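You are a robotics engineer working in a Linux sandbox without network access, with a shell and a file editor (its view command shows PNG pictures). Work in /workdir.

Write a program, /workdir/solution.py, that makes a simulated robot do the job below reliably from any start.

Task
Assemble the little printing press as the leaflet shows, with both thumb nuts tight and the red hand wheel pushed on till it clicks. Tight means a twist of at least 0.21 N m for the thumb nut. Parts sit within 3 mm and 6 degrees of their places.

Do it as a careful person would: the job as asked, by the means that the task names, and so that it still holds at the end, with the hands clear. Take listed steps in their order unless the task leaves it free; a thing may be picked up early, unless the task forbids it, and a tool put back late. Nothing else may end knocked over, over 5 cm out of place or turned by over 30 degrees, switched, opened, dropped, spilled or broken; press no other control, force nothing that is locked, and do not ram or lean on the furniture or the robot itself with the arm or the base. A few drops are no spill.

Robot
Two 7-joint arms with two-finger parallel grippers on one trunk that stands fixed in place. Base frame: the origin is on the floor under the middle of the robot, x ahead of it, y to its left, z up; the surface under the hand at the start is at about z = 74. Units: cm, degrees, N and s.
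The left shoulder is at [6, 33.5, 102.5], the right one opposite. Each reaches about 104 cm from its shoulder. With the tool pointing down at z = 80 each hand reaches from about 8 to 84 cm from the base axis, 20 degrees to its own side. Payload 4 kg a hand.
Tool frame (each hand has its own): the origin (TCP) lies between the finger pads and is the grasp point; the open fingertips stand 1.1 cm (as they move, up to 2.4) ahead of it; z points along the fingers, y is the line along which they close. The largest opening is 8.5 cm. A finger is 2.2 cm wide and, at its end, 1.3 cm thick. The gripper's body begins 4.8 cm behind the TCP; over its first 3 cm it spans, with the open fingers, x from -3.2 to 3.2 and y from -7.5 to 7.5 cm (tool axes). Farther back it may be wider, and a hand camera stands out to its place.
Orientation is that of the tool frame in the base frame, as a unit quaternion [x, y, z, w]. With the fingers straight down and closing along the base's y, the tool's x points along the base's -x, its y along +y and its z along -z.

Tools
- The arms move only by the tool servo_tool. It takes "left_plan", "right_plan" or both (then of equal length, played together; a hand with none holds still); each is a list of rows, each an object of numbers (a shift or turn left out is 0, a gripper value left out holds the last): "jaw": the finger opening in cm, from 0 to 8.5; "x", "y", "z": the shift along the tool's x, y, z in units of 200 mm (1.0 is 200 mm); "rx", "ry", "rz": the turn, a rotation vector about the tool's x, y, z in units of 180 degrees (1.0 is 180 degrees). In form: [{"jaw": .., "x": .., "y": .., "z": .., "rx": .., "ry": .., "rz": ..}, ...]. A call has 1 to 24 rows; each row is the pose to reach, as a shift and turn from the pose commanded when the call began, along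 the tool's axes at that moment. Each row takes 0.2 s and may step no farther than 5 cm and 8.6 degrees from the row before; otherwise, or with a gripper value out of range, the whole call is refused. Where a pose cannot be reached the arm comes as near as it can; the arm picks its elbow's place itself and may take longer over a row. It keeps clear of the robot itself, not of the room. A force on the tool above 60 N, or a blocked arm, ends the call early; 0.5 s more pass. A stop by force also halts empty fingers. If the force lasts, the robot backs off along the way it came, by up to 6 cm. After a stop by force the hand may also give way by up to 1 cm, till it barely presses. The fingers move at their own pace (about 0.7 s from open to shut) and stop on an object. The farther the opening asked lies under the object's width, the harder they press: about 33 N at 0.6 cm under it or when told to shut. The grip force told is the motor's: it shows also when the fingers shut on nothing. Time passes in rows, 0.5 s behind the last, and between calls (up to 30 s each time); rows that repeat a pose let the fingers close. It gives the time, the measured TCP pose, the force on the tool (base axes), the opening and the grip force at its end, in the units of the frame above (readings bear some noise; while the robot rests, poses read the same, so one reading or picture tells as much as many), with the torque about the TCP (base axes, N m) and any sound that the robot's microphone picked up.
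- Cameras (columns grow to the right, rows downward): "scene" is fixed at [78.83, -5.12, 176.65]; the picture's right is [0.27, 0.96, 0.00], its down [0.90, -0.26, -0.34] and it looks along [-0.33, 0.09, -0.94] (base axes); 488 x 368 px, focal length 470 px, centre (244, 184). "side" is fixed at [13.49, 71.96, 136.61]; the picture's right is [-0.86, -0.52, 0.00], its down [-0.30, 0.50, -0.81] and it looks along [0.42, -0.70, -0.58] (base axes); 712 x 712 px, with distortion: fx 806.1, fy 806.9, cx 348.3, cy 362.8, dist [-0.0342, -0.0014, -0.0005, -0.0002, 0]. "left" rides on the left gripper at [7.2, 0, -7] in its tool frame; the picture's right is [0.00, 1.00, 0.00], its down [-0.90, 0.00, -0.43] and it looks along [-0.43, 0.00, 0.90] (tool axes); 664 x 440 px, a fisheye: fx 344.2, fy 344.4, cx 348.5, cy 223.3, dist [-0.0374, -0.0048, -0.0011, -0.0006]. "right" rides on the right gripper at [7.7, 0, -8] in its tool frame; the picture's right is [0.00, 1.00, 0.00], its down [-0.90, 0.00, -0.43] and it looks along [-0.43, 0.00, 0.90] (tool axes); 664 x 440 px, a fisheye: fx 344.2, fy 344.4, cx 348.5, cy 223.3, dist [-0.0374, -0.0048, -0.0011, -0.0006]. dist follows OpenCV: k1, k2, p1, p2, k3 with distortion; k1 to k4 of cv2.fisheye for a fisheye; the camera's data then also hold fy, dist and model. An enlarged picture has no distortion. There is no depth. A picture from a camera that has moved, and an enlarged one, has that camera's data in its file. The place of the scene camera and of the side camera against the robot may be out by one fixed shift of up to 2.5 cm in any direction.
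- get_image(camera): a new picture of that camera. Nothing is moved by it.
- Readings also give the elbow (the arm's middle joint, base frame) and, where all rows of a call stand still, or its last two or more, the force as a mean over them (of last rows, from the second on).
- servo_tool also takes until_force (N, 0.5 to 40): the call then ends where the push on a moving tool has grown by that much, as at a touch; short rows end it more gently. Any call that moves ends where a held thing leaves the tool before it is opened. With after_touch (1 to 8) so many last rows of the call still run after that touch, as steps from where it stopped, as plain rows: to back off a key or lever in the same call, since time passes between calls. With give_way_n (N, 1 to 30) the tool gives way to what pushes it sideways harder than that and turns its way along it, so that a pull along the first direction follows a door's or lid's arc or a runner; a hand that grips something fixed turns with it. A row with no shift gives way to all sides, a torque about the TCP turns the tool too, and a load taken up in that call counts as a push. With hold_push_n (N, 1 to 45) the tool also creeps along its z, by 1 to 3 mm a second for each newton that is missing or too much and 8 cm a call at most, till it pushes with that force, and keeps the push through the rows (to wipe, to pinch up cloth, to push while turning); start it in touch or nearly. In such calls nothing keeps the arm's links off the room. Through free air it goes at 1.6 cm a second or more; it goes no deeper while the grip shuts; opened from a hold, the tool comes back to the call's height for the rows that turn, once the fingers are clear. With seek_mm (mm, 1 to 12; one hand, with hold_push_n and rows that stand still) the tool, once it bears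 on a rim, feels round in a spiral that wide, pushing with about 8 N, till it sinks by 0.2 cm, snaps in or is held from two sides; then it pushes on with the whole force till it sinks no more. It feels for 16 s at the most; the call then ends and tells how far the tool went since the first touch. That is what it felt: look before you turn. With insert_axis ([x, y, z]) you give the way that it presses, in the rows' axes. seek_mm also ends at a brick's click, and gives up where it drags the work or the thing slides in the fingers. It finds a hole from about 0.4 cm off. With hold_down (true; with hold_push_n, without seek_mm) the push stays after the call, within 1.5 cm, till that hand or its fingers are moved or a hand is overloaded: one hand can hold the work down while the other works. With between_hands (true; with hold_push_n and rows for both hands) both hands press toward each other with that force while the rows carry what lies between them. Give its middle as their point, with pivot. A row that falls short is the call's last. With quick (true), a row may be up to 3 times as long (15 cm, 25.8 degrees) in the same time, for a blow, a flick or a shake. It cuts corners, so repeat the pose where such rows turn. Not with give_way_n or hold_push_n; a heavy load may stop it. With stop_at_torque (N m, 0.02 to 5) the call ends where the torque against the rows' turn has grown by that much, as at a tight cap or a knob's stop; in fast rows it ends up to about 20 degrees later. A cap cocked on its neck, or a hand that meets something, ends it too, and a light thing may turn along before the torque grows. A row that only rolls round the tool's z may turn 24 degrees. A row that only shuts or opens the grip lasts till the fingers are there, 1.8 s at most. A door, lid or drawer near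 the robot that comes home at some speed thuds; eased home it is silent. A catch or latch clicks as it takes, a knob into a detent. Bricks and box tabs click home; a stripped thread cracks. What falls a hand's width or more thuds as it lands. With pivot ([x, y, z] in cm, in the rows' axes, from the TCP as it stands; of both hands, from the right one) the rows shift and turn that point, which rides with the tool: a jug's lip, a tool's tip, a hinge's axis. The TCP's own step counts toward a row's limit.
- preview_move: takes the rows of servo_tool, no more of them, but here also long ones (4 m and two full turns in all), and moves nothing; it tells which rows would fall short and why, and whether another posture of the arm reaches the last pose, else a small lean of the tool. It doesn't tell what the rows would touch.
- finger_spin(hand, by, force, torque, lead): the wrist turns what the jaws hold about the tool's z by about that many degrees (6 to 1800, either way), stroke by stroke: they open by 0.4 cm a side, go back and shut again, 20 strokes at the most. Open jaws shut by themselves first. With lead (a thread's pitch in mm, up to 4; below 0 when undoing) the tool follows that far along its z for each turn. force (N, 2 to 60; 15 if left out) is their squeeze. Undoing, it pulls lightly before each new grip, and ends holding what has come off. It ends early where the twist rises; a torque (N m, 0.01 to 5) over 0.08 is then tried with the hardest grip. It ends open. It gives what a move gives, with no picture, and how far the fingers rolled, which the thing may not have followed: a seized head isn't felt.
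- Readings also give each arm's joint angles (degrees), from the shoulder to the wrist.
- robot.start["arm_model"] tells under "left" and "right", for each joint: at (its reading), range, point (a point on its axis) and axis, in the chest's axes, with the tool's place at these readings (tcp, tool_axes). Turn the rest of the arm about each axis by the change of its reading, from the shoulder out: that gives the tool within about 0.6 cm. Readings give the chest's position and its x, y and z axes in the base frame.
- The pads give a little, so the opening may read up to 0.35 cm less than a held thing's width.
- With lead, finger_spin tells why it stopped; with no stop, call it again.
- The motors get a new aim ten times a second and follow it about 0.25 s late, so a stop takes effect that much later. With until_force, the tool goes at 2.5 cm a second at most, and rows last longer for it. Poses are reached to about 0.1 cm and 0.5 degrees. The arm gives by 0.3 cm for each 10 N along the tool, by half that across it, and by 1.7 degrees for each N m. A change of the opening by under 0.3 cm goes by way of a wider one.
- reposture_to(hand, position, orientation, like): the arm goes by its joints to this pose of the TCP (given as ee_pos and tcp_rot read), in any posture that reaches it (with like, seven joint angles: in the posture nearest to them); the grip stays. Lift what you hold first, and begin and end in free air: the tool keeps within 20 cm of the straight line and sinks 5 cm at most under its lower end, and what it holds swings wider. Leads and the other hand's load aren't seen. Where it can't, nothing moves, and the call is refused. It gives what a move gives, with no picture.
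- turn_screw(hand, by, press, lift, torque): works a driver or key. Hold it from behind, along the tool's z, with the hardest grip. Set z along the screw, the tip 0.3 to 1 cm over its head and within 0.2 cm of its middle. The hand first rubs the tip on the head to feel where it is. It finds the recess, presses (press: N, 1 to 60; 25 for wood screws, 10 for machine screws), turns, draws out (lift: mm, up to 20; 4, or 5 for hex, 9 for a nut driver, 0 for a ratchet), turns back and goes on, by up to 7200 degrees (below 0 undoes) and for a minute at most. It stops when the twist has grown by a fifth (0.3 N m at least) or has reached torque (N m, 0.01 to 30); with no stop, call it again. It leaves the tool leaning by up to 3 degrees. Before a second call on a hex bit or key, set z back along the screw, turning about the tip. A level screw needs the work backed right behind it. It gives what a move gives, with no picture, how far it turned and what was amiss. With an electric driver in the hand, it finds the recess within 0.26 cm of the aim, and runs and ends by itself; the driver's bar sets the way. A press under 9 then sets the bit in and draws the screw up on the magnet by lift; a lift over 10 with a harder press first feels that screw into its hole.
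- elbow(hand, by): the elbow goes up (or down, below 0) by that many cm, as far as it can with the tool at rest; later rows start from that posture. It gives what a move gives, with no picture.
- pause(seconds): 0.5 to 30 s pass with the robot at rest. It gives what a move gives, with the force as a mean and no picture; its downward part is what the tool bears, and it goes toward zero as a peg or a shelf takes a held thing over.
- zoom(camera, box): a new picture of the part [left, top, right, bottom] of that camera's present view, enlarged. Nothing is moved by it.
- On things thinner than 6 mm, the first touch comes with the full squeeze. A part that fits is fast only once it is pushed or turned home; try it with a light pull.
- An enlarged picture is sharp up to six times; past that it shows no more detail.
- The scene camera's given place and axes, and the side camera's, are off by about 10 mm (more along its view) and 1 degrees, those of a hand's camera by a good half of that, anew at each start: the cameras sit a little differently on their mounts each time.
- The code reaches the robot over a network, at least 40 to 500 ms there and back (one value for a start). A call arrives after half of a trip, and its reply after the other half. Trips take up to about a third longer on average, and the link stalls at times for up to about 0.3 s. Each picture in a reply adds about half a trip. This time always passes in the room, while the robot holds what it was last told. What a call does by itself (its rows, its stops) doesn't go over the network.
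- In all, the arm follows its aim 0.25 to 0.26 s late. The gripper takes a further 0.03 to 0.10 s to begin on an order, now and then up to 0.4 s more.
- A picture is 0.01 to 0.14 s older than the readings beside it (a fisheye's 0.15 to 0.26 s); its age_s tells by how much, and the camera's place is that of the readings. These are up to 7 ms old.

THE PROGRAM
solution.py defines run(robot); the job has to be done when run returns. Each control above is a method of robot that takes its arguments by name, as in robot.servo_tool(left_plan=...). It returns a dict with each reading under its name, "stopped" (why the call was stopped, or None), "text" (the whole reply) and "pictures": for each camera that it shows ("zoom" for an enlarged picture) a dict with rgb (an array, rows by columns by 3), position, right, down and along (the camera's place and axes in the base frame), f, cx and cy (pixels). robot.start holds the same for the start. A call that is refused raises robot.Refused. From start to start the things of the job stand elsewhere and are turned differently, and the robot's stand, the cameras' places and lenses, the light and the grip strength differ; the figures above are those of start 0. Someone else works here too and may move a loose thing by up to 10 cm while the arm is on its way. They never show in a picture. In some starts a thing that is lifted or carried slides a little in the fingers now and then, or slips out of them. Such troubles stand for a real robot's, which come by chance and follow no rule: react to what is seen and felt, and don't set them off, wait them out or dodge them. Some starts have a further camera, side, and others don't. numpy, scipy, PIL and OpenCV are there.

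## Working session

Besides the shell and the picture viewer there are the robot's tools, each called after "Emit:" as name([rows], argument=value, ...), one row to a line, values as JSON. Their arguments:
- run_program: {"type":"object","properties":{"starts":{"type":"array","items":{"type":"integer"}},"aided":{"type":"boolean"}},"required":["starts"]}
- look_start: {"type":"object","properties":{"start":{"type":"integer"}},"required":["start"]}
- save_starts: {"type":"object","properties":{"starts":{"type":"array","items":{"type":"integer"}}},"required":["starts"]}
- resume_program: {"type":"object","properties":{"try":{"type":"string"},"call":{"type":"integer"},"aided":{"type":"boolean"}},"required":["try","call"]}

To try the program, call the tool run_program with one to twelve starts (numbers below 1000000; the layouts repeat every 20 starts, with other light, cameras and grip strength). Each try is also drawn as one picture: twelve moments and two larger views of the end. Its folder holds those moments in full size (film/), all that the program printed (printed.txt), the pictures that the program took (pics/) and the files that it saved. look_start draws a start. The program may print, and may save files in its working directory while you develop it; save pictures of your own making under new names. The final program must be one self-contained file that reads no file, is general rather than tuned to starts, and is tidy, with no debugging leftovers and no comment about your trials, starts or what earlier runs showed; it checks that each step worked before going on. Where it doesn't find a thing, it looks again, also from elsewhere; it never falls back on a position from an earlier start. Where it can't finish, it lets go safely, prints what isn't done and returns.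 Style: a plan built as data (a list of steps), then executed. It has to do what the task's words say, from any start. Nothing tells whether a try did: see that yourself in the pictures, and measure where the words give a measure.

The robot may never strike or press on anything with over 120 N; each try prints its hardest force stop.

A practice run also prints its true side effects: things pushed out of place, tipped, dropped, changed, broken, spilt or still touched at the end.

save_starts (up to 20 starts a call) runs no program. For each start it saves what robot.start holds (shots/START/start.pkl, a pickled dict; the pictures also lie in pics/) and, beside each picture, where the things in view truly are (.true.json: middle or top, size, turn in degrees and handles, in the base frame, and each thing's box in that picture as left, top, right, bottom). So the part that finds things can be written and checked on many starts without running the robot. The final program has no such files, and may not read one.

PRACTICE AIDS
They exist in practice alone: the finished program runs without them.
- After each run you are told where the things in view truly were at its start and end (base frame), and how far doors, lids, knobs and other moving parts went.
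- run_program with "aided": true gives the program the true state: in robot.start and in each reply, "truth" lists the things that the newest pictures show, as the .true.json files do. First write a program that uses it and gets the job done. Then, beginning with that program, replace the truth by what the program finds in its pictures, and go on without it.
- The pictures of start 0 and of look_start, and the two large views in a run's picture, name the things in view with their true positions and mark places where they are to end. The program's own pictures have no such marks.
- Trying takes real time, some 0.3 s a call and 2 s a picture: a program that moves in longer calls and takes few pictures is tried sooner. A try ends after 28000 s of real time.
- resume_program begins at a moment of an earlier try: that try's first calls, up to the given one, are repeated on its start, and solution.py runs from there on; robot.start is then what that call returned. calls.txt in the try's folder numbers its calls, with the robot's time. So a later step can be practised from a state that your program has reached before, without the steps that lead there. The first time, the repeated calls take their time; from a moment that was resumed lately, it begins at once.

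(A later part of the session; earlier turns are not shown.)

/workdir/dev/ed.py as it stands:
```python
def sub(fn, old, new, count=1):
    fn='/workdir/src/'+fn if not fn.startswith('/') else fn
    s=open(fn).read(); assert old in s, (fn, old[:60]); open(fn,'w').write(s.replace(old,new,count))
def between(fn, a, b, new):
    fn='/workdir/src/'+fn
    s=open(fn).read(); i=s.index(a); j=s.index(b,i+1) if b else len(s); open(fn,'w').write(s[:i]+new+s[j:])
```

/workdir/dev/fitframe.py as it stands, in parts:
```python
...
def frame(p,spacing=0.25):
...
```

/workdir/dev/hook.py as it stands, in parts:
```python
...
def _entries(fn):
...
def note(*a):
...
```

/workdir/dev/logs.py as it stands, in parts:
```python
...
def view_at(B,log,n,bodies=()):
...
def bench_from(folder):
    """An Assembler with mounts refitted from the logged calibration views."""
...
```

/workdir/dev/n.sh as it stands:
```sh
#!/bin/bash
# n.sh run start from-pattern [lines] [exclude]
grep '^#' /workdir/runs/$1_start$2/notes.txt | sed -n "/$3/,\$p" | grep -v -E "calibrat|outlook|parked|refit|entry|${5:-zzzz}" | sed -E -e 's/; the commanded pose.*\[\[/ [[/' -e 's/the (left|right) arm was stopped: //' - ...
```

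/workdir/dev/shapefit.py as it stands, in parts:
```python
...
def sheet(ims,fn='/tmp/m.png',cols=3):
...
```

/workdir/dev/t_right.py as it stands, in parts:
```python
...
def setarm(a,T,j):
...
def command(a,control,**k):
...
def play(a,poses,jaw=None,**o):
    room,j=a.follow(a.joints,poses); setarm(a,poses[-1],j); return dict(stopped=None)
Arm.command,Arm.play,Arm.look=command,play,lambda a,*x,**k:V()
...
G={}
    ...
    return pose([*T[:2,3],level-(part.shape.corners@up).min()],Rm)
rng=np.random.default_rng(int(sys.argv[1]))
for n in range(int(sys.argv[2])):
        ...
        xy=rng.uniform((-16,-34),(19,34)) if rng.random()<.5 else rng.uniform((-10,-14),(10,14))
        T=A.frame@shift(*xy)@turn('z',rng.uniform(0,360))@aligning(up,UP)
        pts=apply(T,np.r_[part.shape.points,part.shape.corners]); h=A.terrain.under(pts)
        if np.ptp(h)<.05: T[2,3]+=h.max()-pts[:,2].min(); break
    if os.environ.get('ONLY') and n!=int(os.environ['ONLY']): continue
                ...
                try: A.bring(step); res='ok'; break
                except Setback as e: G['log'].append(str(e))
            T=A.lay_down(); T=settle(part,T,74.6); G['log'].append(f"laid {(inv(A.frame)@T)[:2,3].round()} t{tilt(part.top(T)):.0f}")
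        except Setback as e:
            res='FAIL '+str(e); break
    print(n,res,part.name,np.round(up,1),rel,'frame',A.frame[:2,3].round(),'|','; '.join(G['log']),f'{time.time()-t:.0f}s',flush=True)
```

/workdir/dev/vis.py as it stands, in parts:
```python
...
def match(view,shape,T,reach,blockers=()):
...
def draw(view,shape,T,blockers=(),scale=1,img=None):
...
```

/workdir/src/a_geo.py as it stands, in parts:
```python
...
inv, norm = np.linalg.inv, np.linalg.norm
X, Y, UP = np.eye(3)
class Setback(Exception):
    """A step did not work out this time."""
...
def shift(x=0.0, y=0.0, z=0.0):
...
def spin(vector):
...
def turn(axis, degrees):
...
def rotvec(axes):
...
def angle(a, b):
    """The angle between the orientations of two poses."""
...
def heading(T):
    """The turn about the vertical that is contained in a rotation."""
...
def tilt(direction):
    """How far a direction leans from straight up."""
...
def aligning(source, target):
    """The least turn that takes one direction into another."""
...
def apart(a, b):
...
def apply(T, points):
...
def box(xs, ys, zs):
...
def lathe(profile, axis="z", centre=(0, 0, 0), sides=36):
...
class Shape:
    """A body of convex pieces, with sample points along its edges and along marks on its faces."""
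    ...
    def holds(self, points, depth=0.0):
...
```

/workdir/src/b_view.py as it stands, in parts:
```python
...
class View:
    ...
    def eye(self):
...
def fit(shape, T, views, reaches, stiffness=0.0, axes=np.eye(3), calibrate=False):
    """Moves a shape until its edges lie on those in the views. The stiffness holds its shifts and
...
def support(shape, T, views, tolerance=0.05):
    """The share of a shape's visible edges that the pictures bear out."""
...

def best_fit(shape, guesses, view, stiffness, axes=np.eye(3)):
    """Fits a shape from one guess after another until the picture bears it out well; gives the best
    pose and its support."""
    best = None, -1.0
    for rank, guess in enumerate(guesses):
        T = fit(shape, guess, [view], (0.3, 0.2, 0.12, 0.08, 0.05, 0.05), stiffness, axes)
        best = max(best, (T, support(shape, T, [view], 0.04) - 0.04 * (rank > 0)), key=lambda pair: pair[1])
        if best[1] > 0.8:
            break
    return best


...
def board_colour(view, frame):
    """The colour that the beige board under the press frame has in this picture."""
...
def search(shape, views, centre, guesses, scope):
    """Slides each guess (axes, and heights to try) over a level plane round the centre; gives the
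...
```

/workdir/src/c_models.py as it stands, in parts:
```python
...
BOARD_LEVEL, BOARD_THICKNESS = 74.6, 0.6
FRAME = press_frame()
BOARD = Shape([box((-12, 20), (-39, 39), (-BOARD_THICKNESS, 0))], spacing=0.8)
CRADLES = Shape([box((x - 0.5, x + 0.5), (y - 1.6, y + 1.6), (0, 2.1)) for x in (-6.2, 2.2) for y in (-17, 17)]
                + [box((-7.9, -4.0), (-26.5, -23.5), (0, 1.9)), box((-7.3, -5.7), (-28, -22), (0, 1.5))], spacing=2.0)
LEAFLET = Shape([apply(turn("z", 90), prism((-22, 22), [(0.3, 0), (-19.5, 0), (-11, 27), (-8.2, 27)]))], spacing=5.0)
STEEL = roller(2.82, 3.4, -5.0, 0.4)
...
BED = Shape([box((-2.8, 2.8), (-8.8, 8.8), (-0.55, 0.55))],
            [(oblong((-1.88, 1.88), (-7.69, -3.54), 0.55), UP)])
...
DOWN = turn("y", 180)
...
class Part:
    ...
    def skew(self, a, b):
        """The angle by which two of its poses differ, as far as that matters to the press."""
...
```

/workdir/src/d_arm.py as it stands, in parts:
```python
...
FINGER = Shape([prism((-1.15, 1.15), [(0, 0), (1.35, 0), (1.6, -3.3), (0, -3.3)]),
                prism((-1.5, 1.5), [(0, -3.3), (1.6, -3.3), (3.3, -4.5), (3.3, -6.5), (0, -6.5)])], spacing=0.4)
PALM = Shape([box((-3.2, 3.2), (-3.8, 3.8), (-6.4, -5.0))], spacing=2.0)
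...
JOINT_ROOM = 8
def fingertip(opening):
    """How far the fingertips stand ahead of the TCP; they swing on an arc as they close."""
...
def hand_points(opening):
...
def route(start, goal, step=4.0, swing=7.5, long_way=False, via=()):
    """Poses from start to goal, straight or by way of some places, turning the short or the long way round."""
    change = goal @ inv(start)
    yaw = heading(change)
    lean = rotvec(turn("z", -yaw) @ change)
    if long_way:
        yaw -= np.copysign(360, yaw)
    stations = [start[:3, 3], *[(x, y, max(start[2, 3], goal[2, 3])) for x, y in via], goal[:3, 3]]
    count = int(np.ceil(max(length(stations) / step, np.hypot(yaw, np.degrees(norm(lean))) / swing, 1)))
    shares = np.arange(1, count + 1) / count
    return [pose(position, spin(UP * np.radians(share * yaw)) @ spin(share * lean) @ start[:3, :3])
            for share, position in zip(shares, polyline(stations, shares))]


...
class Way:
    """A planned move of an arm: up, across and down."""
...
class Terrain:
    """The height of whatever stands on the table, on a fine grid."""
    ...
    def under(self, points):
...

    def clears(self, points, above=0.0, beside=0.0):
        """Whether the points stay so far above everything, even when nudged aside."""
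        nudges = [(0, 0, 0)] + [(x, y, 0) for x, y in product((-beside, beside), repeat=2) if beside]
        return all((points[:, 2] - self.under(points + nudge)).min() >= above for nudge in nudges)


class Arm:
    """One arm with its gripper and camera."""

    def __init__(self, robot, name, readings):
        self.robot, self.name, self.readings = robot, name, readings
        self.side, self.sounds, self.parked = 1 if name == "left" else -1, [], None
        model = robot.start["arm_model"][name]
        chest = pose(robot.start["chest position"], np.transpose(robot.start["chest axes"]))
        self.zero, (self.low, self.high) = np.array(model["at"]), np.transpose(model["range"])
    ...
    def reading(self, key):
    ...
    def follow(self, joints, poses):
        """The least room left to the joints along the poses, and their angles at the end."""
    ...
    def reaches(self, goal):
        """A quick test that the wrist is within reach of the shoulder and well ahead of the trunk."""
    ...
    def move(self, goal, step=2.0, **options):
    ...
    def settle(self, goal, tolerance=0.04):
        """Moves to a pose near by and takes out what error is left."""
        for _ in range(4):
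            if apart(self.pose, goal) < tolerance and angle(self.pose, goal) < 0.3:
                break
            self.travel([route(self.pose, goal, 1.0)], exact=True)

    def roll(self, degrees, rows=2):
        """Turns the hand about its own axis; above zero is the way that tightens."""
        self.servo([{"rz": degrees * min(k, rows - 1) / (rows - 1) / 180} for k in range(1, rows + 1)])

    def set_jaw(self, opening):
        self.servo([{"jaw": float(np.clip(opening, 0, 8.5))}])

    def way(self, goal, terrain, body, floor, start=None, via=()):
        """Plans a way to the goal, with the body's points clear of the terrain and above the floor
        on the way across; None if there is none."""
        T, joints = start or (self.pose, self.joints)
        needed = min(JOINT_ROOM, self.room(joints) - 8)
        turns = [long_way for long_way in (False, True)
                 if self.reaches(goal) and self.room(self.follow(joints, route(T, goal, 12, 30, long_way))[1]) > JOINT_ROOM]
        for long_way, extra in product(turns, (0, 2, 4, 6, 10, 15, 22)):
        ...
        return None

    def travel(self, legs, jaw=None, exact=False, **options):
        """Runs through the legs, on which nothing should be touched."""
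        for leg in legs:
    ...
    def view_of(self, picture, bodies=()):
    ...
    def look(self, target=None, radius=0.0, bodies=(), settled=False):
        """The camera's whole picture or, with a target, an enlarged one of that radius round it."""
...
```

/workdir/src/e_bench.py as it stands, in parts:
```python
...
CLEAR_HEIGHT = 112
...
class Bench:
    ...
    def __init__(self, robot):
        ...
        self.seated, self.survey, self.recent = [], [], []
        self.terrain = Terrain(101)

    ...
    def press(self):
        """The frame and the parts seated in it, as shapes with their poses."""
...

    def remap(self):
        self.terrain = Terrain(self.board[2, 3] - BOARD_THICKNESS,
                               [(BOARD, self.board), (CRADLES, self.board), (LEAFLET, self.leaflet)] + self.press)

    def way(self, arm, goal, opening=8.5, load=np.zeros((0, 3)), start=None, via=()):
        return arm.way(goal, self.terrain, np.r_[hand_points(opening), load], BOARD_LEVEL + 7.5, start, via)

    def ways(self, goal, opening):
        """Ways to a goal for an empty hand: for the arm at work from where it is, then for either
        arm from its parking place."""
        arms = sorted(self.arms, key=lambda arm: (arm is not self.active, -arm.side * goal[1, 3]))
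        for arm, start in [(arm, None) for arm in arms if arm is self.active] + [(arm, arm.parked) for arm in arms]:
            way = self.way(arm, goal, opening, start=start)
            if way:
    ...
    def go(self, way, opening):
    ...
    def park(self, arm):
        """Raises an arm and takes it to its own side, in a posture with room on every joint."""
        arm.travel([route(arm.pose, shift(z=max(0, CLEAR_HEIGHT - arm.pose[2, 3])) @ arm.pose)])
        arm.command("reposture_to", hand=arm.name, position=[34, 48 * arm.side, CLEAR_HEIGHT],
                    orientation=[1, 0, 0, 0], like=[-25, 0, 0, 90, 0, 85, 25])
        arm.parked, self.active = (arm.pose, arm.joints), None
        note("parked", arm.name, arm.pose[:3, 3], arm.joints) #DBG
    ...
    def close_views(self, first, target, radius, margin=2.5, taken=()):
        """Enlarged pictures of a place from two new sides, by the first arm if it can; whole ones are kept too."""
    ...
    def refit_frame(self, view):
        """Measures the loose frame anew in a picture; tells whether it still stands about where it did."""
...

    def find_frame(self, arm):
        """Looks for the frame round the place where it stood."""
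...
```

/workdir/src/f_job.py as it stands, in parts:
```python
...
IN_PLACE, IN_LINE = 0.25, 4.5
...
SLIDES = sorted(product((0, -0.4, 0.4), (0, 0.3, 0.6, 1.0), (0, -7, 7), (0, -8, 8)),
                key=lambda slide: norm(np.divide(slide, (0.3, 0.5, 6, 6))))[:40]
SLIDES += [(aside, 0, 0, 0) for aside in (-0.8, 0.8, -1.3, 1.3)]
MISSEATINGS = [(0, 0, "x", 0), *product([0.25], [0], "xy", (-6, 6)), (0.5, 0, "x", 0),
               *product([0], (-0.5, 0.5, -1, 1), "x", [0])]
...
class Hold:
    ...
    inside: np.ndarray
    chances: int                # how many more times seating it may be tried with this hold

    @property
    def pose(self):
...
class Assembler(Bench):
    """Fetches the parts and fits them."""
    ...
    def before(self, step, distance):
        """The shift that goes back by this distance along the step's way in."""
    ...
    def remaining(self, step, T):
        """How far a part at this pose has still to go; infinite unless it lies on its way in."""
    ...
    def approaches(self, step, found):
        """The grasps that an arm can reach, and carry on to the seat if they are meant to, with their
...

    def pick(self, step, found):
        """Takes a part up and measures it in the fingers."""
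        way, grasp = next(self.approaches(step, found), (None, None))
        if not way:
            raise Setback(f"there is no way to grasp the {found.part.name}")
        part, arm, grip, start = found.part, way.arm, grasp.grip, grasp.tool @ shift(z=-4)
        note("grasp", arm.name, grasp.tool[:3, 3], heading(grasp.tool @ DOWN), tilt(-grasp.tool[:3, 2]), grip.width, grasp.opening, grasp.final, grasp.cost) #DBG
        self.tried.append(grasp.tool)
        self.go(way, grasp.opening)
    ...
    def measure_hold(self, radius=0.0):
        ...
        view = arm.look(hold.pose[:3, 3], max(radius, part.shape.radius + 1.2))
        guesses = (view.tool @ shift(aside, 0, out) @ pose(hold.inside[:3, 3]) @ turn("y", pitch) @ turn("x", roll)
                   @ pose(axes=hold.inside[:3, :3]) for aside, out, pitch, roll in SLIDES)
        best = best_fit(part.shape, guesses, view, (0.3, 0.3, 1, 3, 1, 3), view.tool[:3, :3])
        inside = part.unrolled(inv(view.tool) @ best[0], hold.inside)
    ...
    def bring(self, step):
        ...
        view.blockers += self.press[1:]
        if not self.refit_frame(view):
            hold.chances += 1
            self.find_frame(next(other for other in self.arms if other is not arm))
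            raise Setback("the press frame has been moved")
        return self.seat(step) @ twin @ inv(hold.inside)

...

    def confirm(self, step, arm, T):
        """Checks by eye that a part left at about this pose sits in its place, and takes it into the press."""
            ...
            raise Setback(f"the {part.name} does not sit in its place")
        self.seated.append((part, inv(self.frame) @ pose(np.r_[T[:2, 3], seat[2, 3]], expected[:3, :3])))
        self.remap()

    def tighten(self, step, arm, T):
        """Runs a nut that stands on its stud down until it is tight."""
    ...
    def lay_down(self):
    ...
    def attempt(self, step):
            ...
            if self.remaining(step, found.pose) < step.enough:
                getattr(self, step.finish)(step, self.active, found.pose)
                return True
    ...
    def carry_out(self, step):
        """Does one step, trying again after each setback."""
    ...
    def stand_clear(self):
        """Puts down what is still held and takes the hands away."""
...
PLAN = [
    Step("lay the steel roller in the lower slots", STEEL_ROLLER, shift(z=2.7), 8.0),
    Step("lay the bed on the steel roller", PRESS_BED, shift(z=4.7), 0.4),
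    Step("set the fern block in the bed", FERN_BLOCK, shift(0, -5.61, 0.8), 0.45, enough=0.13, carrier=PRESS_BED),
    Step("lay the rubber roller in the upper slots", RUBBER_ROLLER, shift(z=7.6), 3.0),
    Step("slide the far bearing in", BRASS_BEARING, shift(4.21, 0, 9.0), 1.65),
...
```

```bash
cd /workdir; cat dev/t_hand.py; cat > /tmp/t.py <<'E'
exec(open('/workdir/dev/logs.py').read())
B,log,notes=bench_from('runs/014_start184')
ims=[]
v0=view_at(B,log,110); v=view_at(B,log,115)
ins=pose((5.89,-0.03,1.92))@DOWN@turn('z',90)
best=None
for tw in (90,-90):
    g=v0.tool@pose((5.89,-0.03,1.92))@DOWN@turn('z',tw); T,s=best_fit(BED,[g],v0,(0.3,0.3,1,3,1,3),v0.tool[:3,:3]); print(tw,s)
    if best is None or s>best[1]: best=T,s
ins=inv(v0.tool)@best[0]
ims.append(draw(v0,BED,best[0])); ims.append(draw(v,BED,v.tool@ins)); print(support(BED,v.tool@ins,[v],.04))
res=[]
for aside,out,pitch,roll in product((0,-.4,.4,.8),(0,.3,.6,1),(0,-4,4,-8,8),(0,)):
    g=v.tool@shift(aside,0,out)@pose(ins[:3,3])@turn('y',pitch)@pose(axes=ins[:3,:3])
    T,s=best_fit(BED,[g],v,(0.3,0.3,1,3,1,3),v.tool[:3,:3]); i2=inv(v.tool)@T
    res.append((s,(aside,out,pitch),(i2-ins)[:3,3].round(2),np.degrees(rotvec(i2@inv(ins))).round(1),T))
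res.sort(key=lambda r:-r[0])
for r in res[:8]: print(r[:4])
ims.append(draw(v,BED,res[0][4]))
sheet(ims,cols=3,size=520)
E
python /tmp/t.py
```

```text
exec(open('/workdir/dev/logs.py').read())
import time
NAME={p.name:p for p in KIND.values()}
def remeasure(part,view,inside,enough):
    best=None,-1.0; n=0
    for slide,sink,swing,cant in sorted(product((0,-0.4,0.4),(0,0.3,0.6,1.0),(0,-7,7),(0,-8,8)),key=lambda g:norm(np.array(g)/(0.3,0.5,6,6)))[:40]:
        guess=view.tool@shift(slide,0,sink)@pose(inside[:3,3])@turn('y',swing)@turn('x',cant)@pose(axes=inside[:3,:3])
        T=part.held_still(guess,[view],(0.3,0.2,0.12,0.08,0.05,0.05),(0.2,0.2,0.3,2,0.5,2),view.tool[:3,:3]); n+=1
        best=max(best,(T,support(part.shape,T,[view],0.04)),key=lambda a:a[1])
        if best[1]>enough: break
    return best+(n,)
ims=[];lab=[]
for s in sys.argv[1:]:
    B,log,notes=bench_from('runs/011_start'+s); prev=None
    for l in notes:
        m=re.match(r'#(\d+) \S+ examined (.*?) \[',l)
        if m: part=NAME[m[2]]; prev=None
        if 'screw the near' in l: break
        m=re.match(r'#(\d+) \S+ in hand \[(.*?)\] moved \[(.*?)\] \[(.*?)\] (\S+) (\S+)',l)
        if not m: continue
        v=view_at(B,log,int(m[1])); p=np.array(m[2].split(),float)
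        if prev is None:
            best=None,-1
            for lean in (0,15,-15,45,-45):
              for yaw in (0,90,180,270):
                T=part.held_still(v.tool@shift(*p)@turn('y',lean)@DOWN@turn('z',yaw),[v],(0.25,0.15,0.08,0.06),(0.5,3,3,30,1,30),v.tool[:3,:3])
                best=max(best,(T,support(part.shape,T,[v])),key=lambda a:a[1])
            prev=inv(v.tool)@best[0]
        t=time.time(); T,sc,n=remeasure(part,v,prev,0.85); ch=inv(v.tool)@T
        print(s,m[1],part.name,'old',m[5],'new',round(support(part.shape,T,[v]),2),n,(ch-prev)[:3,3].round(2),np.degrees(rotvec(ch@inv(prev))).round(1),round(time.time()-t,1))
        if sc<0.7: ims.append(draw(v,part.shape,T)); lab.append(f'{s} {m[1]}')
        prev=ch
sheet(ims[:16],'/tmp/m.png',4,400,lab)
90 0.9317972051448424
-90 0.7503513373602184
0.26305244615598156
(np.float64(0.8356798457842056), (0, 1, -8), array([-0.11,  0.  ,  0.91]), array([ 0.5, -7.7,  0.1]))
(np.float64(0.7963983005221937), (-0.4, 1, -8), array([-0.27,  0.  ,  0.93]), array([ 0.5, -6.8,  0.1]))
(np.float64(0.7838520389883975), (-0.4, 1, -4), array([-0.28,  0.01,  0.94]), array([ 0.5, -6.7,  0.1]))
(np.float64(0.7280812124441045), (-0.4, 1, 0), array([-0.33,  0.01,  0.94]), array([ 0.4, -6.5,  0.1]))
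(np.float64(0.7145029237261934), (0.4, 1, -4), array([0.45, 0.  , 0.98]), array([ 0.5, -7.1,  0.1]))
(np.float64(0.7125840311200043), (0.4, 1, -8), array([0.45, 0.  , 0.98]), array([ 0.6, -7.2,  0.1]))
(np.float64(0.7123349356362716), (0.8, 1, -8), array([ 0.91, -0.  ,  1.02]), array([ 0.2, -6.9,  0.1]))
(np.float64(0.709647567108005), (0.8, 1, -4), array([ 0.9 , -0.  ,  1.02]), array([ 0.2, -6.7,  0.1]))
```

View /tmp/m.png

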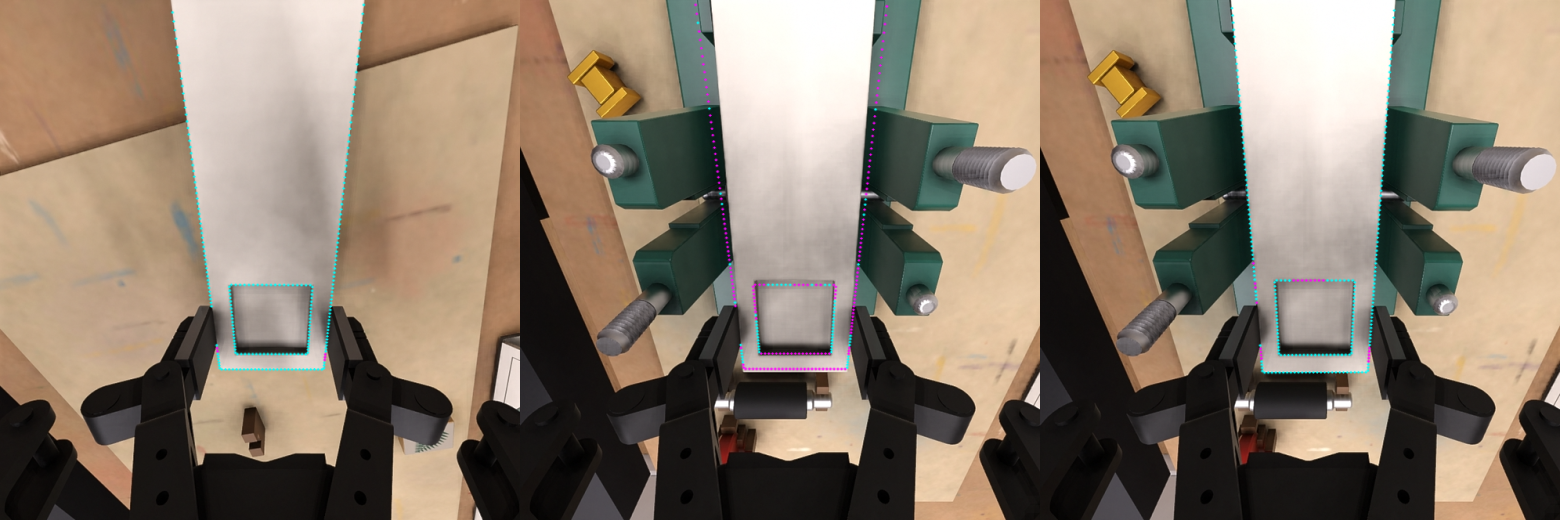

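```bash
cd /workdir; cp -r src /tmp/src_v4; cp -r src dev/src_v4; cat > /tmp/e5.py <<'E'
exec(open('/workdir/dev/ed.py').read())
# --- in-hand guesses about the fingertips
sub('f_job.py','''        guesses = (view.tool @ shift(aside, 0, out) @ pose(hold.inside[:3, 3]) @ turn("y", pitch) @ turn("x", roll)
                   @ pose(axes=hold.inside[:3, :3]) for aside, out, pitch, roll in SLIDES)
        best = best_fit(part.shape, guesses, view,''','''        pads = shift(z=fingertip(hold.width))
        guesses = (view.tool @ shift(aside, 0, out) @ pads @ turn("y", pitch) @ turn("x", roll) @ inv(pads) @ hold.inside
                   for aside, out, pitch, roll in SLIDES)
        best = best_fit(part.shape, guesses, [view],''')
sub('f_job.py','''SLIDES += [(aside, 0, 0, 0) for aside in (-0.8, 0.8, -1.3, 1.3)]''','''SLIDES += [*product((-0.8, 0.8, -1.3, 1.3), [0], [0], [0]), *product([0], (0, 0.4), (-14, 14, -22, 22), [0])]''')
sub('b_view.py','def best_fit(shape, guesses, view, stiffness','def best_fit(shape, guesses, views, stiffness')
sub('b_view.py','until the picture bears it out well','until the pictures bear it out well')
sub('b_view.py','''fit(shape, guess, [view], (0.3, 0.2, 0.12, 0.08, 0.05, 0.05), stiffness, axes)
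        best = max(best, (T, support(shape, T, [view], 0.04)''','''fit(shape, guess, views, (0.3, 0.2, 0.12, 0.08, 0.05, 0.05), stiffness, axes)
        best = max(best, (T, support(shape, T, views, 0.04)''')
# --- confirm with the views at hand
between('f_job.py','    def confirm(','        self.seated.append(','''    def confirm(self, step, arm, T, views=()):
        """Checks by eye that a part left at about this pose sits in its place, and takes it into the press."""
        part, seat = step.part, self.seat(step)
        views = [*views, arm.look(seat[:3, 3], part.shape.radius + 1, self.press)]
        expected = min((seat @ twin for twin in part.equals), key=lambda twin: angle(twin, T))
        guess = pose(seat[:3, 3], (T if part.axle == "z" else expected)[:3, :3])
        guesses = (self.before(step, short) @ guess @ shift(y=aside) @ turn(axis, lean)
                   for short, aside, axis, lean in MISSEATINGS)
        T, score = best_fit(part.shape, guesses, views, (1, 1, 5, 4, 4, 1))
        note("confirm", part.name, (T - seat)[:3, 3], part.skew(T, seat), score) #DBG
        if score < 0.35 or self.remaining(step, T) > IN_PLACE:
            self.find_frame(arm)
            raise Setback(f"the {part.name} does not sit in its place")
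''')
sub('f_job.py','def tighten(self, step, arm, T):','def tighten(self, step, arm, T, views=()):')
sub('f_job.py','(step, self.active, found.pose)','(step, self.active, found.pose, found.views)')
sub('f_job.py','''        if not self.refit_frame(view):
            hold.chances += 1
            self.find_frame(next(other for other in self.arms if other is not arm))
            raise Setback("the press frame has been moved")
''','''        if not self.refit_frame(view) and not hold.frame_checked:
            hold.chances, hold.frame_checked = hold.chances + 1, True
            self.find_frame(next(other for other in self.arms if other is not arm))
            raise Setback("the press frame had to be looked for")
''')
sub('f_job.py','''seating it may be tried with this hold
''','''seating it may be tried with this hold
    frame_checked: bool = False
''')
between('e_bench.py','    def find_frame(',None,'''    def frame_near(self, views, scope):
        """How well the frame's best pose within the scope of where it stood is borne out, and that pose."""
        hands = [[(shape, T) for shape, T in view.blockers if shape in (PALM, FINGER)] for view in views]
        guesses = [((self.frame @ turn("z", yaw))[:3, :3], [self.frame[2, 3]]) for yaw in np.linspace(-4, 4, 31) * scope]
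        fits = []
        for T in [self.frame] + search(FRAME, views, apply(self.frame, (0, 0, 1)), guesses, scope)[:4]:
            for view, hand in zip(views, hands):
                view.blockers = hand + [(part.shape, T @ seat) for part, seat in self.seated]
            T = fit(FRAME, T, views, (0.6, 0.4, 0.25, 0.12, 0.08), (0, 0, 1e4, 1e7, 1e7, 0))
            fits.append((support(FRAME, T, views, 0.08 + 0.005 * scope), T))
        return max(fits, key=lambda pair: pair[0])

    def find_frame(self, arm):
        """Looks for the frame closely where it stood; failing that, widely and then closely again."""
        for scope in (1.5, 12.0, 1.5):
            views = self.close_views(arm, apply(self.frame, (0, 0, 3)), 9 + scope)
            score, T = self.frame_near(views, scope) if views else (0, self.frame)
            note("frame found", scope, (inv(self.frame) @ T)[:3, 3], heading(inv(self.frame) @ T), score) #DBG
            if score > 0.35:
                self.frame = T
                self.remap()
                if scope < 2:
                    return
        raise Setback("the press frame is not to be seen")
''')
E
python /tmp/e5.py; cat > /tmp/t.py <<'E'
exec(open('/workdir/dev/logs.py').read())
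import time
B,log,notes=bench_from('runs/014_start191')
for s in PLAN[:-1]: B.seated.append((s.part,inv(B.frame)@B.seat(s)))
zs=[n+1 for n,(name,kw,r) in enumerate(log) if name=='zoom' and 806<n+1<=817]; print(zs)
F=B.frame.copy()
for off in (np.eye(4),shift(4,-6)@turn('z',12)):
    B.frame=F@off; views=[view_at(B,log,n,B.press) for n in zs]; t=time.time()
    sc,T=B.frame_near(views,12.0); print(sc,(inv(F)@T)[:3,3].round(2),heading(inv(F)@T),time.time()-t)
for v in views: v.blockers=v.blockers[:3]+[(p.shape,T@a) for p,a in B.seated]
sheet([draw(v,FRAME,T,tol=.1) for v in views],cols=2,size=700)
E
python /tmp/t.py
```

```text
[811, 816]
0.5010471059753155 [ 0.04  0.05 -0.  ] 0.27239642406556186 2.1297545433044434
0.47134443032080503 [-0.05  0.03  0.  ] -0.26748674997583066 2.170452117919922
```

View /tmp/m.png

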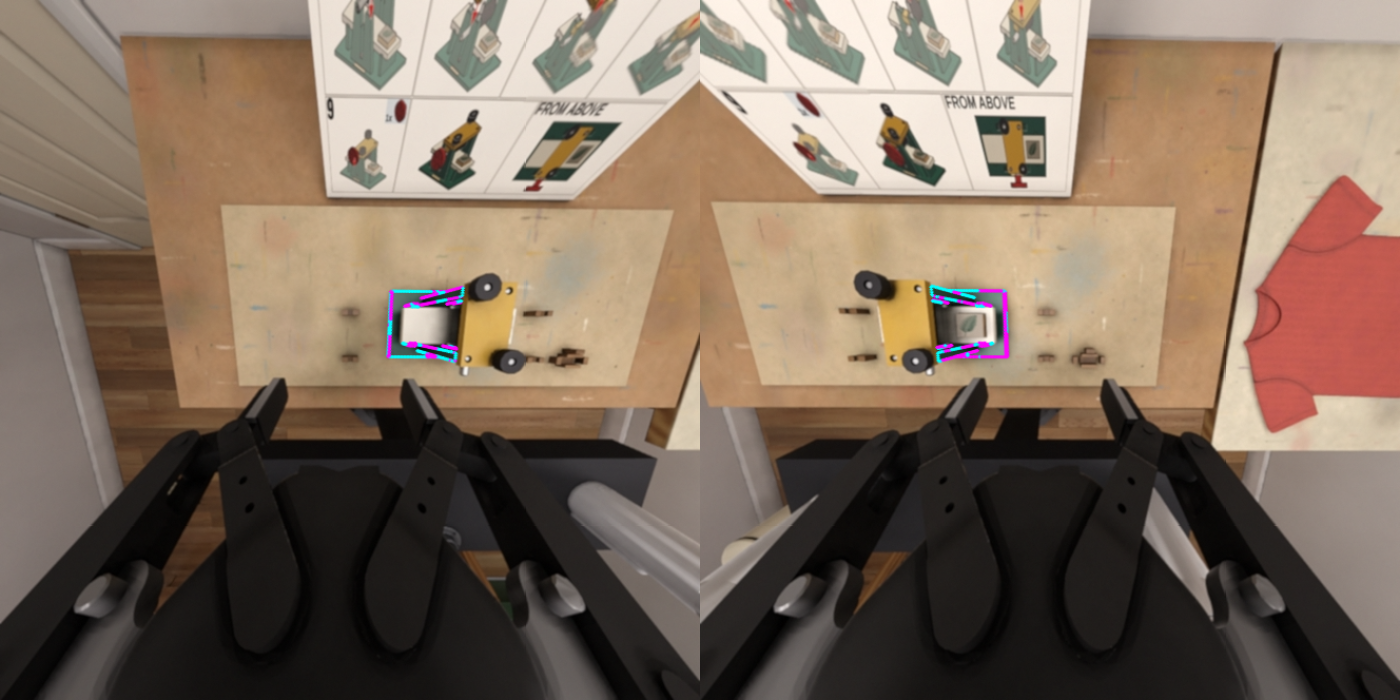

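```bash
cd /workdir; cat > /tmp/e6.py <<'E'
exec(open('/workdir/dev/ed.py').read())
between('d_arm.py','    def clears(','class Arm:','''    def clearance(self, points, beside=0.0):
        """How far the points stay above everything, even when nudged aside."""
        nudges = [(0, 0, 0)] + [(x, y, 0) for x, y in product((-beside, beside), repeat=2) if beside]
        return min((points[:, 2] - self.under(points + nudge)).min() for nudge in nudges)

    def clears(self, points, above=0.0, beside=0.0):
        return self.clearance(points, beside) >= above

    def flight(self, poses, body, floor, low):
        """The poses, raised on gentle slopes till the body's points are above the floor and clear of
        everything. A low flight also comes down wherever it can."""
        heights = np.array(poses)[:, 2, 3]
        needed = heights + [max(floor - points[:, 2].min(), 1.0 - self.clearance(points, 1.0))
                            for points in (apply(T, body) for T in poses)]
        rows = np.arange(len(poses))
        lowest = (needed - 2.4 * (abs(rows - rows[:, None]) - 1).clip(0)).max(1)
        if low:
            heights = np.maximum(heights[0] - 2.4 * rows, heights[-1] - 2.4 * rows[::-1])
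        return [pose((*T[:2, 3], z), T[:3, :3]) for T, z in zip(poses, np.maximum(heights, lowest))]


''')
between('d_arm.py','    def way(self, goal','    def travel(','''    def way(self, goal, terrain, body, floor, start=None, via=(), low=False):
        """Plans a way to the goal, with the body's points clear of the terrain and above the floor
        on the way across; None if there is none."""
        T, joints = start or (self.pose, self.joints)
        needed = min(JOINT_ROOM, self.room(joints) - 8)
        for long_way in (False, True) if self.reaches(goal) else ():
            if self.room(self.follow(joints, route(T, goal, 12, 30, long_way))[1]) > JOINT_ROOM:
                across = terrain.flight([T, *route(T, goal, long_way=long_way, via=via)], body, floor, low)
                legs = [route(T, across[0], 2.5), across[1:], route(across[-1], goal, 2.5)]
                room, end = self.follow(joints, [at for leg in legs for at in leg[::-2][::-1]])
                if room > needed and self.room(end) > JOINT_ROOM:
                    return Way(self, legs, end)
        return None

''')
sub('d_arm.py','''max(start[2, 3], goal[2, 3])) for x, y in via]''','''goal[2, 3]) for x, y in via]''')
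sub('c_models.py','''LEAFLET = Shape(''','''CRADLED = Shape([box((-10, 4), (y - 2, y + 2), (0, 3.7)) for y in (-17, 17)]
                + [box((-7.5, -3.7), (-28.2, -21.8), (0, 6.3))], spacing=5.0)
LEAFLET = Shape(''')
between('e_bench.py','    def remap(','    def ways(','''    def remap(self):
        """Maps what stands on the table; ways also keep clear of what may still lie in the cradles."""
        level = self.board[2, 3] - BOARD_THICKNESS
        bodies = [(BOARD, self.board), (CRADLES, self.board), (LEAFLET, self.leaflet)] + self.press
        self.terrain, self.skyline = Terrain(level, bodies), Terrain(level, bodies + [(CRADLED, self.board)])

    def way(self, arm, goal, opening=8.5, load=None, start=None, via=()):
        """A way for a hand. A load is carried low, so that it has not far to fall."""
        if load is None:
            return arm.way(goal, self.skyline, hand_points(opening), BOARD_LEVEL + 7.5, start)
        return arm.way(goal, self.skyline, np.r_[hand_points(opening), load], BOARD_LEVEL + 3.3, start, via, low=True)

''')
sub('e_bench.py','self.terrain = Terrain(101)','self.terrain = self.skyline = Terrain(101)')
between('e_bench.py','''        arm.command("reposture_to"''','        arm.parked, self.active','''        for _ in range(4):
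            try:
                arm.command("reposture_to", hand=arm.name, position=[34, 48 * arm.side, CLEAR_HEIGHT],
                            orientation=[1, 0, 0, 0], like=[-25, 0, 0, 90, 0, 85, 25])
                break
            except self.robot.Refused:
                upright = aligning(arm.pose[:3, 2], -UP)[:3, :3] @ arm.pose[:3, :3]
                arm.move(pose(0.7 * arm.pose[:3, 3] + 0.3 * np.array([34, 48 * arm.side, CLEAR_HEIGHT + 8]), upright), 4.0)
        else:
            raise Setback(f"the {arm.name} arm cannot be parked")
''')
sub('f_job.py','''        way, grasp = next(self.approaches(step, found), (None, None))
        if not way:
            raise Setback(f"there is no way to grasp the {found.part.name}")
''','''        way, grasp = next(self.approaches(step, found), (None, None))
        if not way or sum(apart(tool, found.pose) < found.part.shape.radius + 2 for tool in self.tried) > 2:
            self.tried.clear()
            self.drag(found)
            raise Setback(f"the {found.part.name} could not be grasped where it lay")
''')
sub('f_job.py','''    def pick(self, step, found):''','''    def slides(self, part, T):
        """Level shifts that are free for a part at this pose, the ones that leave most room round it first."""
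        points = apply(T, np.r_[part.shape.points, part.shape.corners])
        around = np.vstack([lathe([(0, part.shape.radius + gap)], sides=24) for gap in (0, 0.7, 1.4, 2.1)])
        options = []
        for way in lathe([(0, 1)], sides=24):
            for distance in np.arange(0.5, 5.1, 0.5):
                moved, place = points + distance * way, T[:3, 3] + distance * way
                if any(shape.holds(apply(inv(at), moved), 0.12).any() for shape, at in self.press):
                    break
                level = min(points[:, 2].min(), self.terrain.under(place[None])[0])
                walls = (self.terrain.under(place + around) - level - 0.5).clip(0, 3).mean()
                options.append((walls + 0.03 * distance + 3 * (apply(inv(self.board), place)[0] < -9), distance * way))
        return [slide for _, slide in sorted(options, key=lambda pair: pair[0]) if norm(slide) > 0.9]

    def drag(self, found):
        """Draws a part out of a corner with the shut fingers pressed lightly on it."""
        part, T = found.part, found.pose
        summit = np.r_[T[:2, 3], apply(T, part.shape.corners)[:, 2].max()]
        hands = [pose(summit + offset) @ turn("z", yaw) @ turn("y", lean) @ DOWN
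                 @ shift(1.15 * np.sign(lean), 0, -fingertip(0))
                 for lean, offset, yaw in product((0, 20, -20, 40, -40), [0, *lathe([(0, 0.6), (0, 1.1)], sides=8)], range(0, 360, 15))]
        hands = [tool for tool in hands if self.terrain.clears(apply(tool, hand_points(0)), 0.15, 0.1)
                 and self.terrain.clears(apply(tool @ shift(z=-3), hand_points(0)), 0.15, 0.1)]
        for slide, tool in product(self.slides(part, T)[:40], hands):
            path = route(tool, pose(slide) @ tool, 0.25)
            if not all(self.terrain.clears(apply(at, hand_points(0)), 0.15, 0.1) for at in path[::-2]):
                continue
            for way in self.ways(tool @ shift(z=-3), 0):
                arm = way.arm
                note("drag", arm.name, T[:3, 3], slide, tool[:3, 3], tilt(-tool[:3, 2])) #DBG
                self.go(way, 0)
                if arm.move(tool @ shift(z=0.6), 0.15, until_force=4)["stopped"]:
                    reply = arm.play(route(arm.pose, pose(slide) @ arm.pose, 0.25), hold_push_n=5)
                    note("dragged", arm.pose[:3, 3], reply["stopped"], arm.reading("ft_force")) #DBG
                    self.last_seen = T[:3, 3] + slide
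                arm.move(arm.pose @ shift(z=-3), 1.0)
                return

    def pick(self, step, found):''')
s=open('/workdir/dev/t_right.py').read()
s=s.replace("""        except Setback as e:
            res='FAIL '""","""        except Setback as e:
            if A.last_seen is not None and 'where it lay' in str(e):
                G['log'].append(f'drag {(A.last_seen-T[:3,3])[:2].round(1)}'); T=pose(A.last_seen,T[:3,:3]); A.last_seen=None
                pts=apply(T,np.r_[part.shape.points,part.shape.corners]); T[2,3]+=min(0,A.terrain.under(T[None,:3,3])[0]-pts[:,2].min()); continue
            A.last_seen=None; res='FAIL '""")
s=s.replace("T=A.lay_down();","T=A.lay_down(); A.last_seen=None;")
s=s.replace("""        T=A.frame@shift(*xy)""","""        if os.environ.get('PRESS'): xy=rng.uniform((-8,-10),(8,10))
        T=A.frame@shift(*xy)""")
s=s.replace("""        if np.ptp(h)<.05: T[2,3]+=h.max()-pts[:,2].min(); break""","""        if np.ptp(h)<.05 and not os.environ.get('PRESS'): T[2,3]+=h.max()-pts[:,2].min(); break
        if os.environ.get('PRESS'):
            level=74.6+rng.choice([0,.7,.7,5.25,5.25,10.85]); T[2,3]+=level-pts[:,2].min(); pts=apply(T,np.r_[part.shape.points,part.shape.corners])
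            solid=lambda p,d:np.any([sh.holds(apply(inv(at),p),d) for sh,at in A.press+[(BOARD,A.board)]],axis=0)
            if not solid(pts,.03).any() and solid(np.array([[*T[:2,3],level-.1]]),0)[0] and A.terrain.under(T[None,:3,3])[0]<level+.2: break""")
open('/workdir/dev/t_right.py','w').write(s)
E
python /tmp/e6.py; (PRESS=1 timeout 560 python dev/t_right.py 5 40 bearing fern > /tmp/r1.txt 2>&1 &) ; PRESS=1 timeout 560 python dev/t_right.py 6 40 nut bearing > /tmp/r2.txt 2>&1; sleep 10; cat /tmp/r1.txt /tmp/r2.txt | wc -l;  cat /tmp/r1.txt /tmp/r2.txt | grep -v "^[0-9]* ok" | cut -c1-250; grep -h "ok.*drag" /tmp/r[12].txt | cut -c1-250
```

```text
80
28 FAIL the bearing could not be grasped where it lay bearing [1. 0. 0.] [-4.1  5.2  1.7] frame [50. -7.] |  8s
36 FAIL the bearing could not be grasped where it lay bearing [-0. -0. -1.] [-4.3  5.2  1.5] frame [50. -2.] |  9s
12 FAIL the bearing could not be grasped where it lay bearing [-0. -0. -1.] [ 2.3 -2.2  6. ] frame [41. -8.] |  13s
```

```bash
cd /workdir; cat > /tmp/dbg.py <<'E'
s=open('/workdir/dev/t_right.py').read()
s=s.replace("rng=np.random","""_d=Assembler.drag
def d(s,found):
    T,part=found.pose,found.part
    summit = np.r_[T[:2, 3], apply(T, part.shape.corners)[:, 2].max()]
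    print(len(s.seated),'slides',np.round(s.slides(part,T)[:8],1)[:,:2].tolist())
    for lean in (0,20,40,55):
        c=[s.terrain.clearance(apply(pose(summit + offset) @ turn("z", yaw) @ turn("y", l) @ DOWN@ shift(1.15 * np.sign(l), 0, -fingertip(0)),hand_points(0)),.1) for l in {lean,-lean} for offset in [0, *lathe([(0, 0.6), (0, 1.1)], sides=8)] for yaw in range(0,360,15)]
        print(lean,np.round(sorted(c)[-5:],2))
    _d(s,found)
Assembler.drag=d
rng=np.random""")
exec(s)
E
PRESS=1 ONLY=28 python /tmp/dbg.py 5 40 bearing fern; PRESS=1 ONLY=12 python /tmp/dbg.py 6 40 nut bearing; grep -h drag /tmp/r[12].txt | wc -l; awk -F'|' '{print gsub(/laid/,"",$2)}' /tmp/r[12].txt | sort | uniq -c
```

```text
5 slides [[-4.5, 0.6], [-4.5, -0.6], [-4.0, 0.5], [-3.7, 1.5], [-4.2, 1.7], [-3.2, 1.3], [-4.6, 1.9], [-3.6, 2.7]]
0 [-0.45 -0.37 -0.37 -0.37 -0.37]
20 [-0.92 -0.82 -0.82 -0.36 -0.36]
40 [-0.16  0.09  0.09  0.52  0.52]
55 [1.8  1.85 2.06 2.06 2.06]
28 FAIL the bearing could not be grasped where it lay bearing [1. 0. 0.] [-4.1  5.2  1.7] frame [50. -7.] |  9s
4 slides [[0.2, -1.5], [0.1, -1.0], [-1.0, -0.1], [-1.0, 0.1], [-1.5, -0.2]]
0 [0.61 0.63 0.63 0.63 0.63]
20 [0.72 0.83 0.83 0.83 0.83]
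40 [-0.26  0.12  0.12  0.24  0.24]
55 [0.63 0.98 0.98 0.98 0.98]
12 FAIL the bearing could not be grasped where it lay bearing [-0. -0. -1.] [ 2.3 -2.2  6. ] frame [41. -8.] |  11s
0
     23 0
     42 1
     14 2
      1 3
```

```bash
cd /workdir; cat > /tmp/e7.py <<'E'
exec(open('/workdir/dev/ed.py').read())
between('f_job.py','    def drag(self','    def pick(','''    def drag(self, found):
        """Draws a part out of a corner with the shut fingers pressed lightly on it."""
        def free(*tools):
            return all(self.terrain.clears(apply(tool, hand_points(0)), 0.15, 0.1) for tool in tools)

        part, T, back = found.part, found.pose, shift(z=-3)
        summit = np.r_[T[:2, 3], apply(T, part.shape.corners)[:, 2].max()]
        offsets = [0, *lathe([(0, 0.5), (0, 1.0)], sides=8)]
        tools = [pose(summit + offset) @ turn("z", yaw) @ turn("y", -lean) @ DOWN @ shift(-1.15 * (lean > 0), 0, -fingertip(0))
                 for lean, offset, yaw in product((0, 20, 35, 50), offsets, range(0, 360, 15))]
        tools = [tool for tool in tools if free(tool, shift(z=1) @ tool @ back)]
        for slide, tool in product(self.slides(part, T)[:40], tools):
            if not free(*route(tool, pose(slide) @ tool, 0.5), pose(slide + UP) @ tool @ back):
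                continue
            for way in self.ways(shift(z=1) @ tool @ back, 0):
                arm = way.arm
                note("drag", arm.name, T[:3, 3], slide, tool[:3, 3], tilt(-tool[:3, 2])) #DBG
                self.go(way, 0)
                arm.travel([route(arm.pose, shift(z=1) @ tool, 0.4)], until_force=4)
                if arm.move(shift(z=-0.6) @ tool, 0.1, until_force=3)["stopped"]:
                    arm.move(pose(slide) @ arm.pose, 0.25, hold_push_n=5, insert_axis=(-arm.pose[2, :3]).tolist())
                    note("dragged", arm.pose[:3, 3], arm.readings["stopped"], arm.reading("ft_force")) #DBG
                    self.last_seen = T[:3, 3] + slide
                arm.travel([route(arm.pose, shift(z=1) @ arm.pose @ back, 1.0)])
                return

''')
s=open('/workdir/dev/t_right.py').read()
s=s.replace("setarm(a,poses[-1],j); return dict(stopped=None)","setarm(a,poses[-1],j); a.readings['stopped']=None; return dict(stopped='x' if o.get('until_force')==3 else None)")
open('/workdir/dev/t_right.py','w').write(s)
E
python /tmp/e7.py
cat > dev/resume.py <<'E'

# ---- development: go on from a logged moment; RESUME=(folder, first step, last step, near)
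def run(robot):
    import re
    folder, first, last, near = RESUME
    entries = _entries(folder + '/log.pkl')
    now, robot.start = robot.start, next(entries)
    B = Assembler(robot)
    notes = open(folder + '/notes.txt').read().split('\n')
    calls = {int(m[1]): m[2] for l in notes for m in [re.match(r'#(\d+) \S+ calibration (\w+) \S+ \S+ \[.*?\] (0.[6-9]|0.5[6-9])', l)] if m}
    arms, views = {a.name: a for a in B.arms}, dict(left=[], right=[])
    for n, (name, kw, r) in enumerate(entries, 1):
        if n > max(calls): break
        B.arms[0].readings.update(r)
        if n in calls:
            p = r['pictures']['zoom']; views[calls[n]].append(arms[calls[n]].view_of(dict(p, rgb=cv2.imdecode(p['rgb'], 1))))
    for l in notes:
        m = re.match(r'#(\d+) \S+ calibrated (\w+) \[(.*?)\] \[(.*?)\] \[(.*?)\]', l)
        if m:
            p, r, d = [np.array(m[k].split(), float) for k in (3, 4, 5)]; arm = arms[m[2]]
            arm.mount = arm.stated_mount @ pose(d)
            T = fit(FRAME, pose(p, spin(np.radians(r))), views[m[2]], (0.5, 0.4, 0.3, 0.2, 0.12, 0.08, 0.06), calibrate=True)
            arm.board = np.median([board_colour(v, T) for v in views[m[2]]], axis=0); B.frame = B.board = shift(*T[:3, 3]) @ turn('z', heading(T))
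        m = re.match(r'#\d+ \S+ frame \[.*leaflet \[(.*?)\] (\S+)', l)
        if m: B.leaflet = pose(np.array(m[1].split(), float)) @ turn('z', float(m[2]))
    B.arms[0].command('pause', seconds=0.5)
    for s in PLAN[:first]: B.seated.append((s.part, inv(B.frame) @ B.seat(s)))
    B.remap()
    for a in B.arms:
        a.set_jaw(a.gap + 1); B.park(a)
    if near:
        _locate = B.locate
        def once(part, n=None, lost=False):
            B.locate = _locate
            return _locate(part, np.array(near, float))
        B.locate = once
    if 'scenario' in globals(): return scenario(B)
    for s in PLAN[first:last + 1]:
        note('STEP', s.words); B.carry_out(s)
    B.stand_clear()
E
PRESS=1 ONLY=28 python dev/t_right.py 5 40 bearing fern; PRESS=1 ONLY=36 python dev/t_right.py 5 40 bearing fern; PRESS=1 ONLY=12 python dev/t_right.py 6 40 nut bearing; dev/n.sh 014 180 INJECTED 12
```

```text
28 ok bearing [1. 0. 0.] [-4.1  5.2  1.7] frame [50. -7.] | drag [-4.5  0.6]; rn lean0 c66; laid [-6. 24.] t0; rF lean0 c1 11s
36 ok bearing [-0. -0. -1.] [-4.3  5.2  1.5] frame [50. -2.] | drag [-3.5  0.5]; ln lean30 c76; laid [-6. 24.] t90; ln lean45 c32; laid [-6. 28.] t0; lF lean0 c1 19s
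12 ok bearing [-0. -0. -1.] [ 2.3 -2.2  6. ] frame [41. -8.] | drag [ 0.2 -1.5]; rr lean0 c141; laid [12. -6.] t180; rn lean30 c76; laid [12.  6.] t90; rn lean45 c32; laid [12. 10.] t0; rF lean0 c1 26s
#285 465s INJECTED [45.91 -0.2 91.57]
#285 465s    truth brass bearing [54.4 0 83.6] -90 0
#285 465s    truth brass bearing [48 -2.4 80.8] -174 90
#285 465s SETBACK injected drop [[45.91 -0.2 91.57]]
#290 478s   change [48.45 -3.04 80.72] 337
#290 478s   change [66.75 -5.74 75.47] 374
#298 486s examined bearing [48.45 -3.04 80.72] [48.02 -2.41 80.81] 86.59 89.69 0.75 right
#298 486s grasps 0 []
#298 486s grasps 0 []
#298 486s grasps 0 []
#298 486s SETBACK there is no way to grasp the bearing [[50.55 -2.69 93.94]]
#307 502s examined bearing [48.02 -2.41 80.81] [48.02 -2.41 80.83] 87.76 89.65 0.77 right
```

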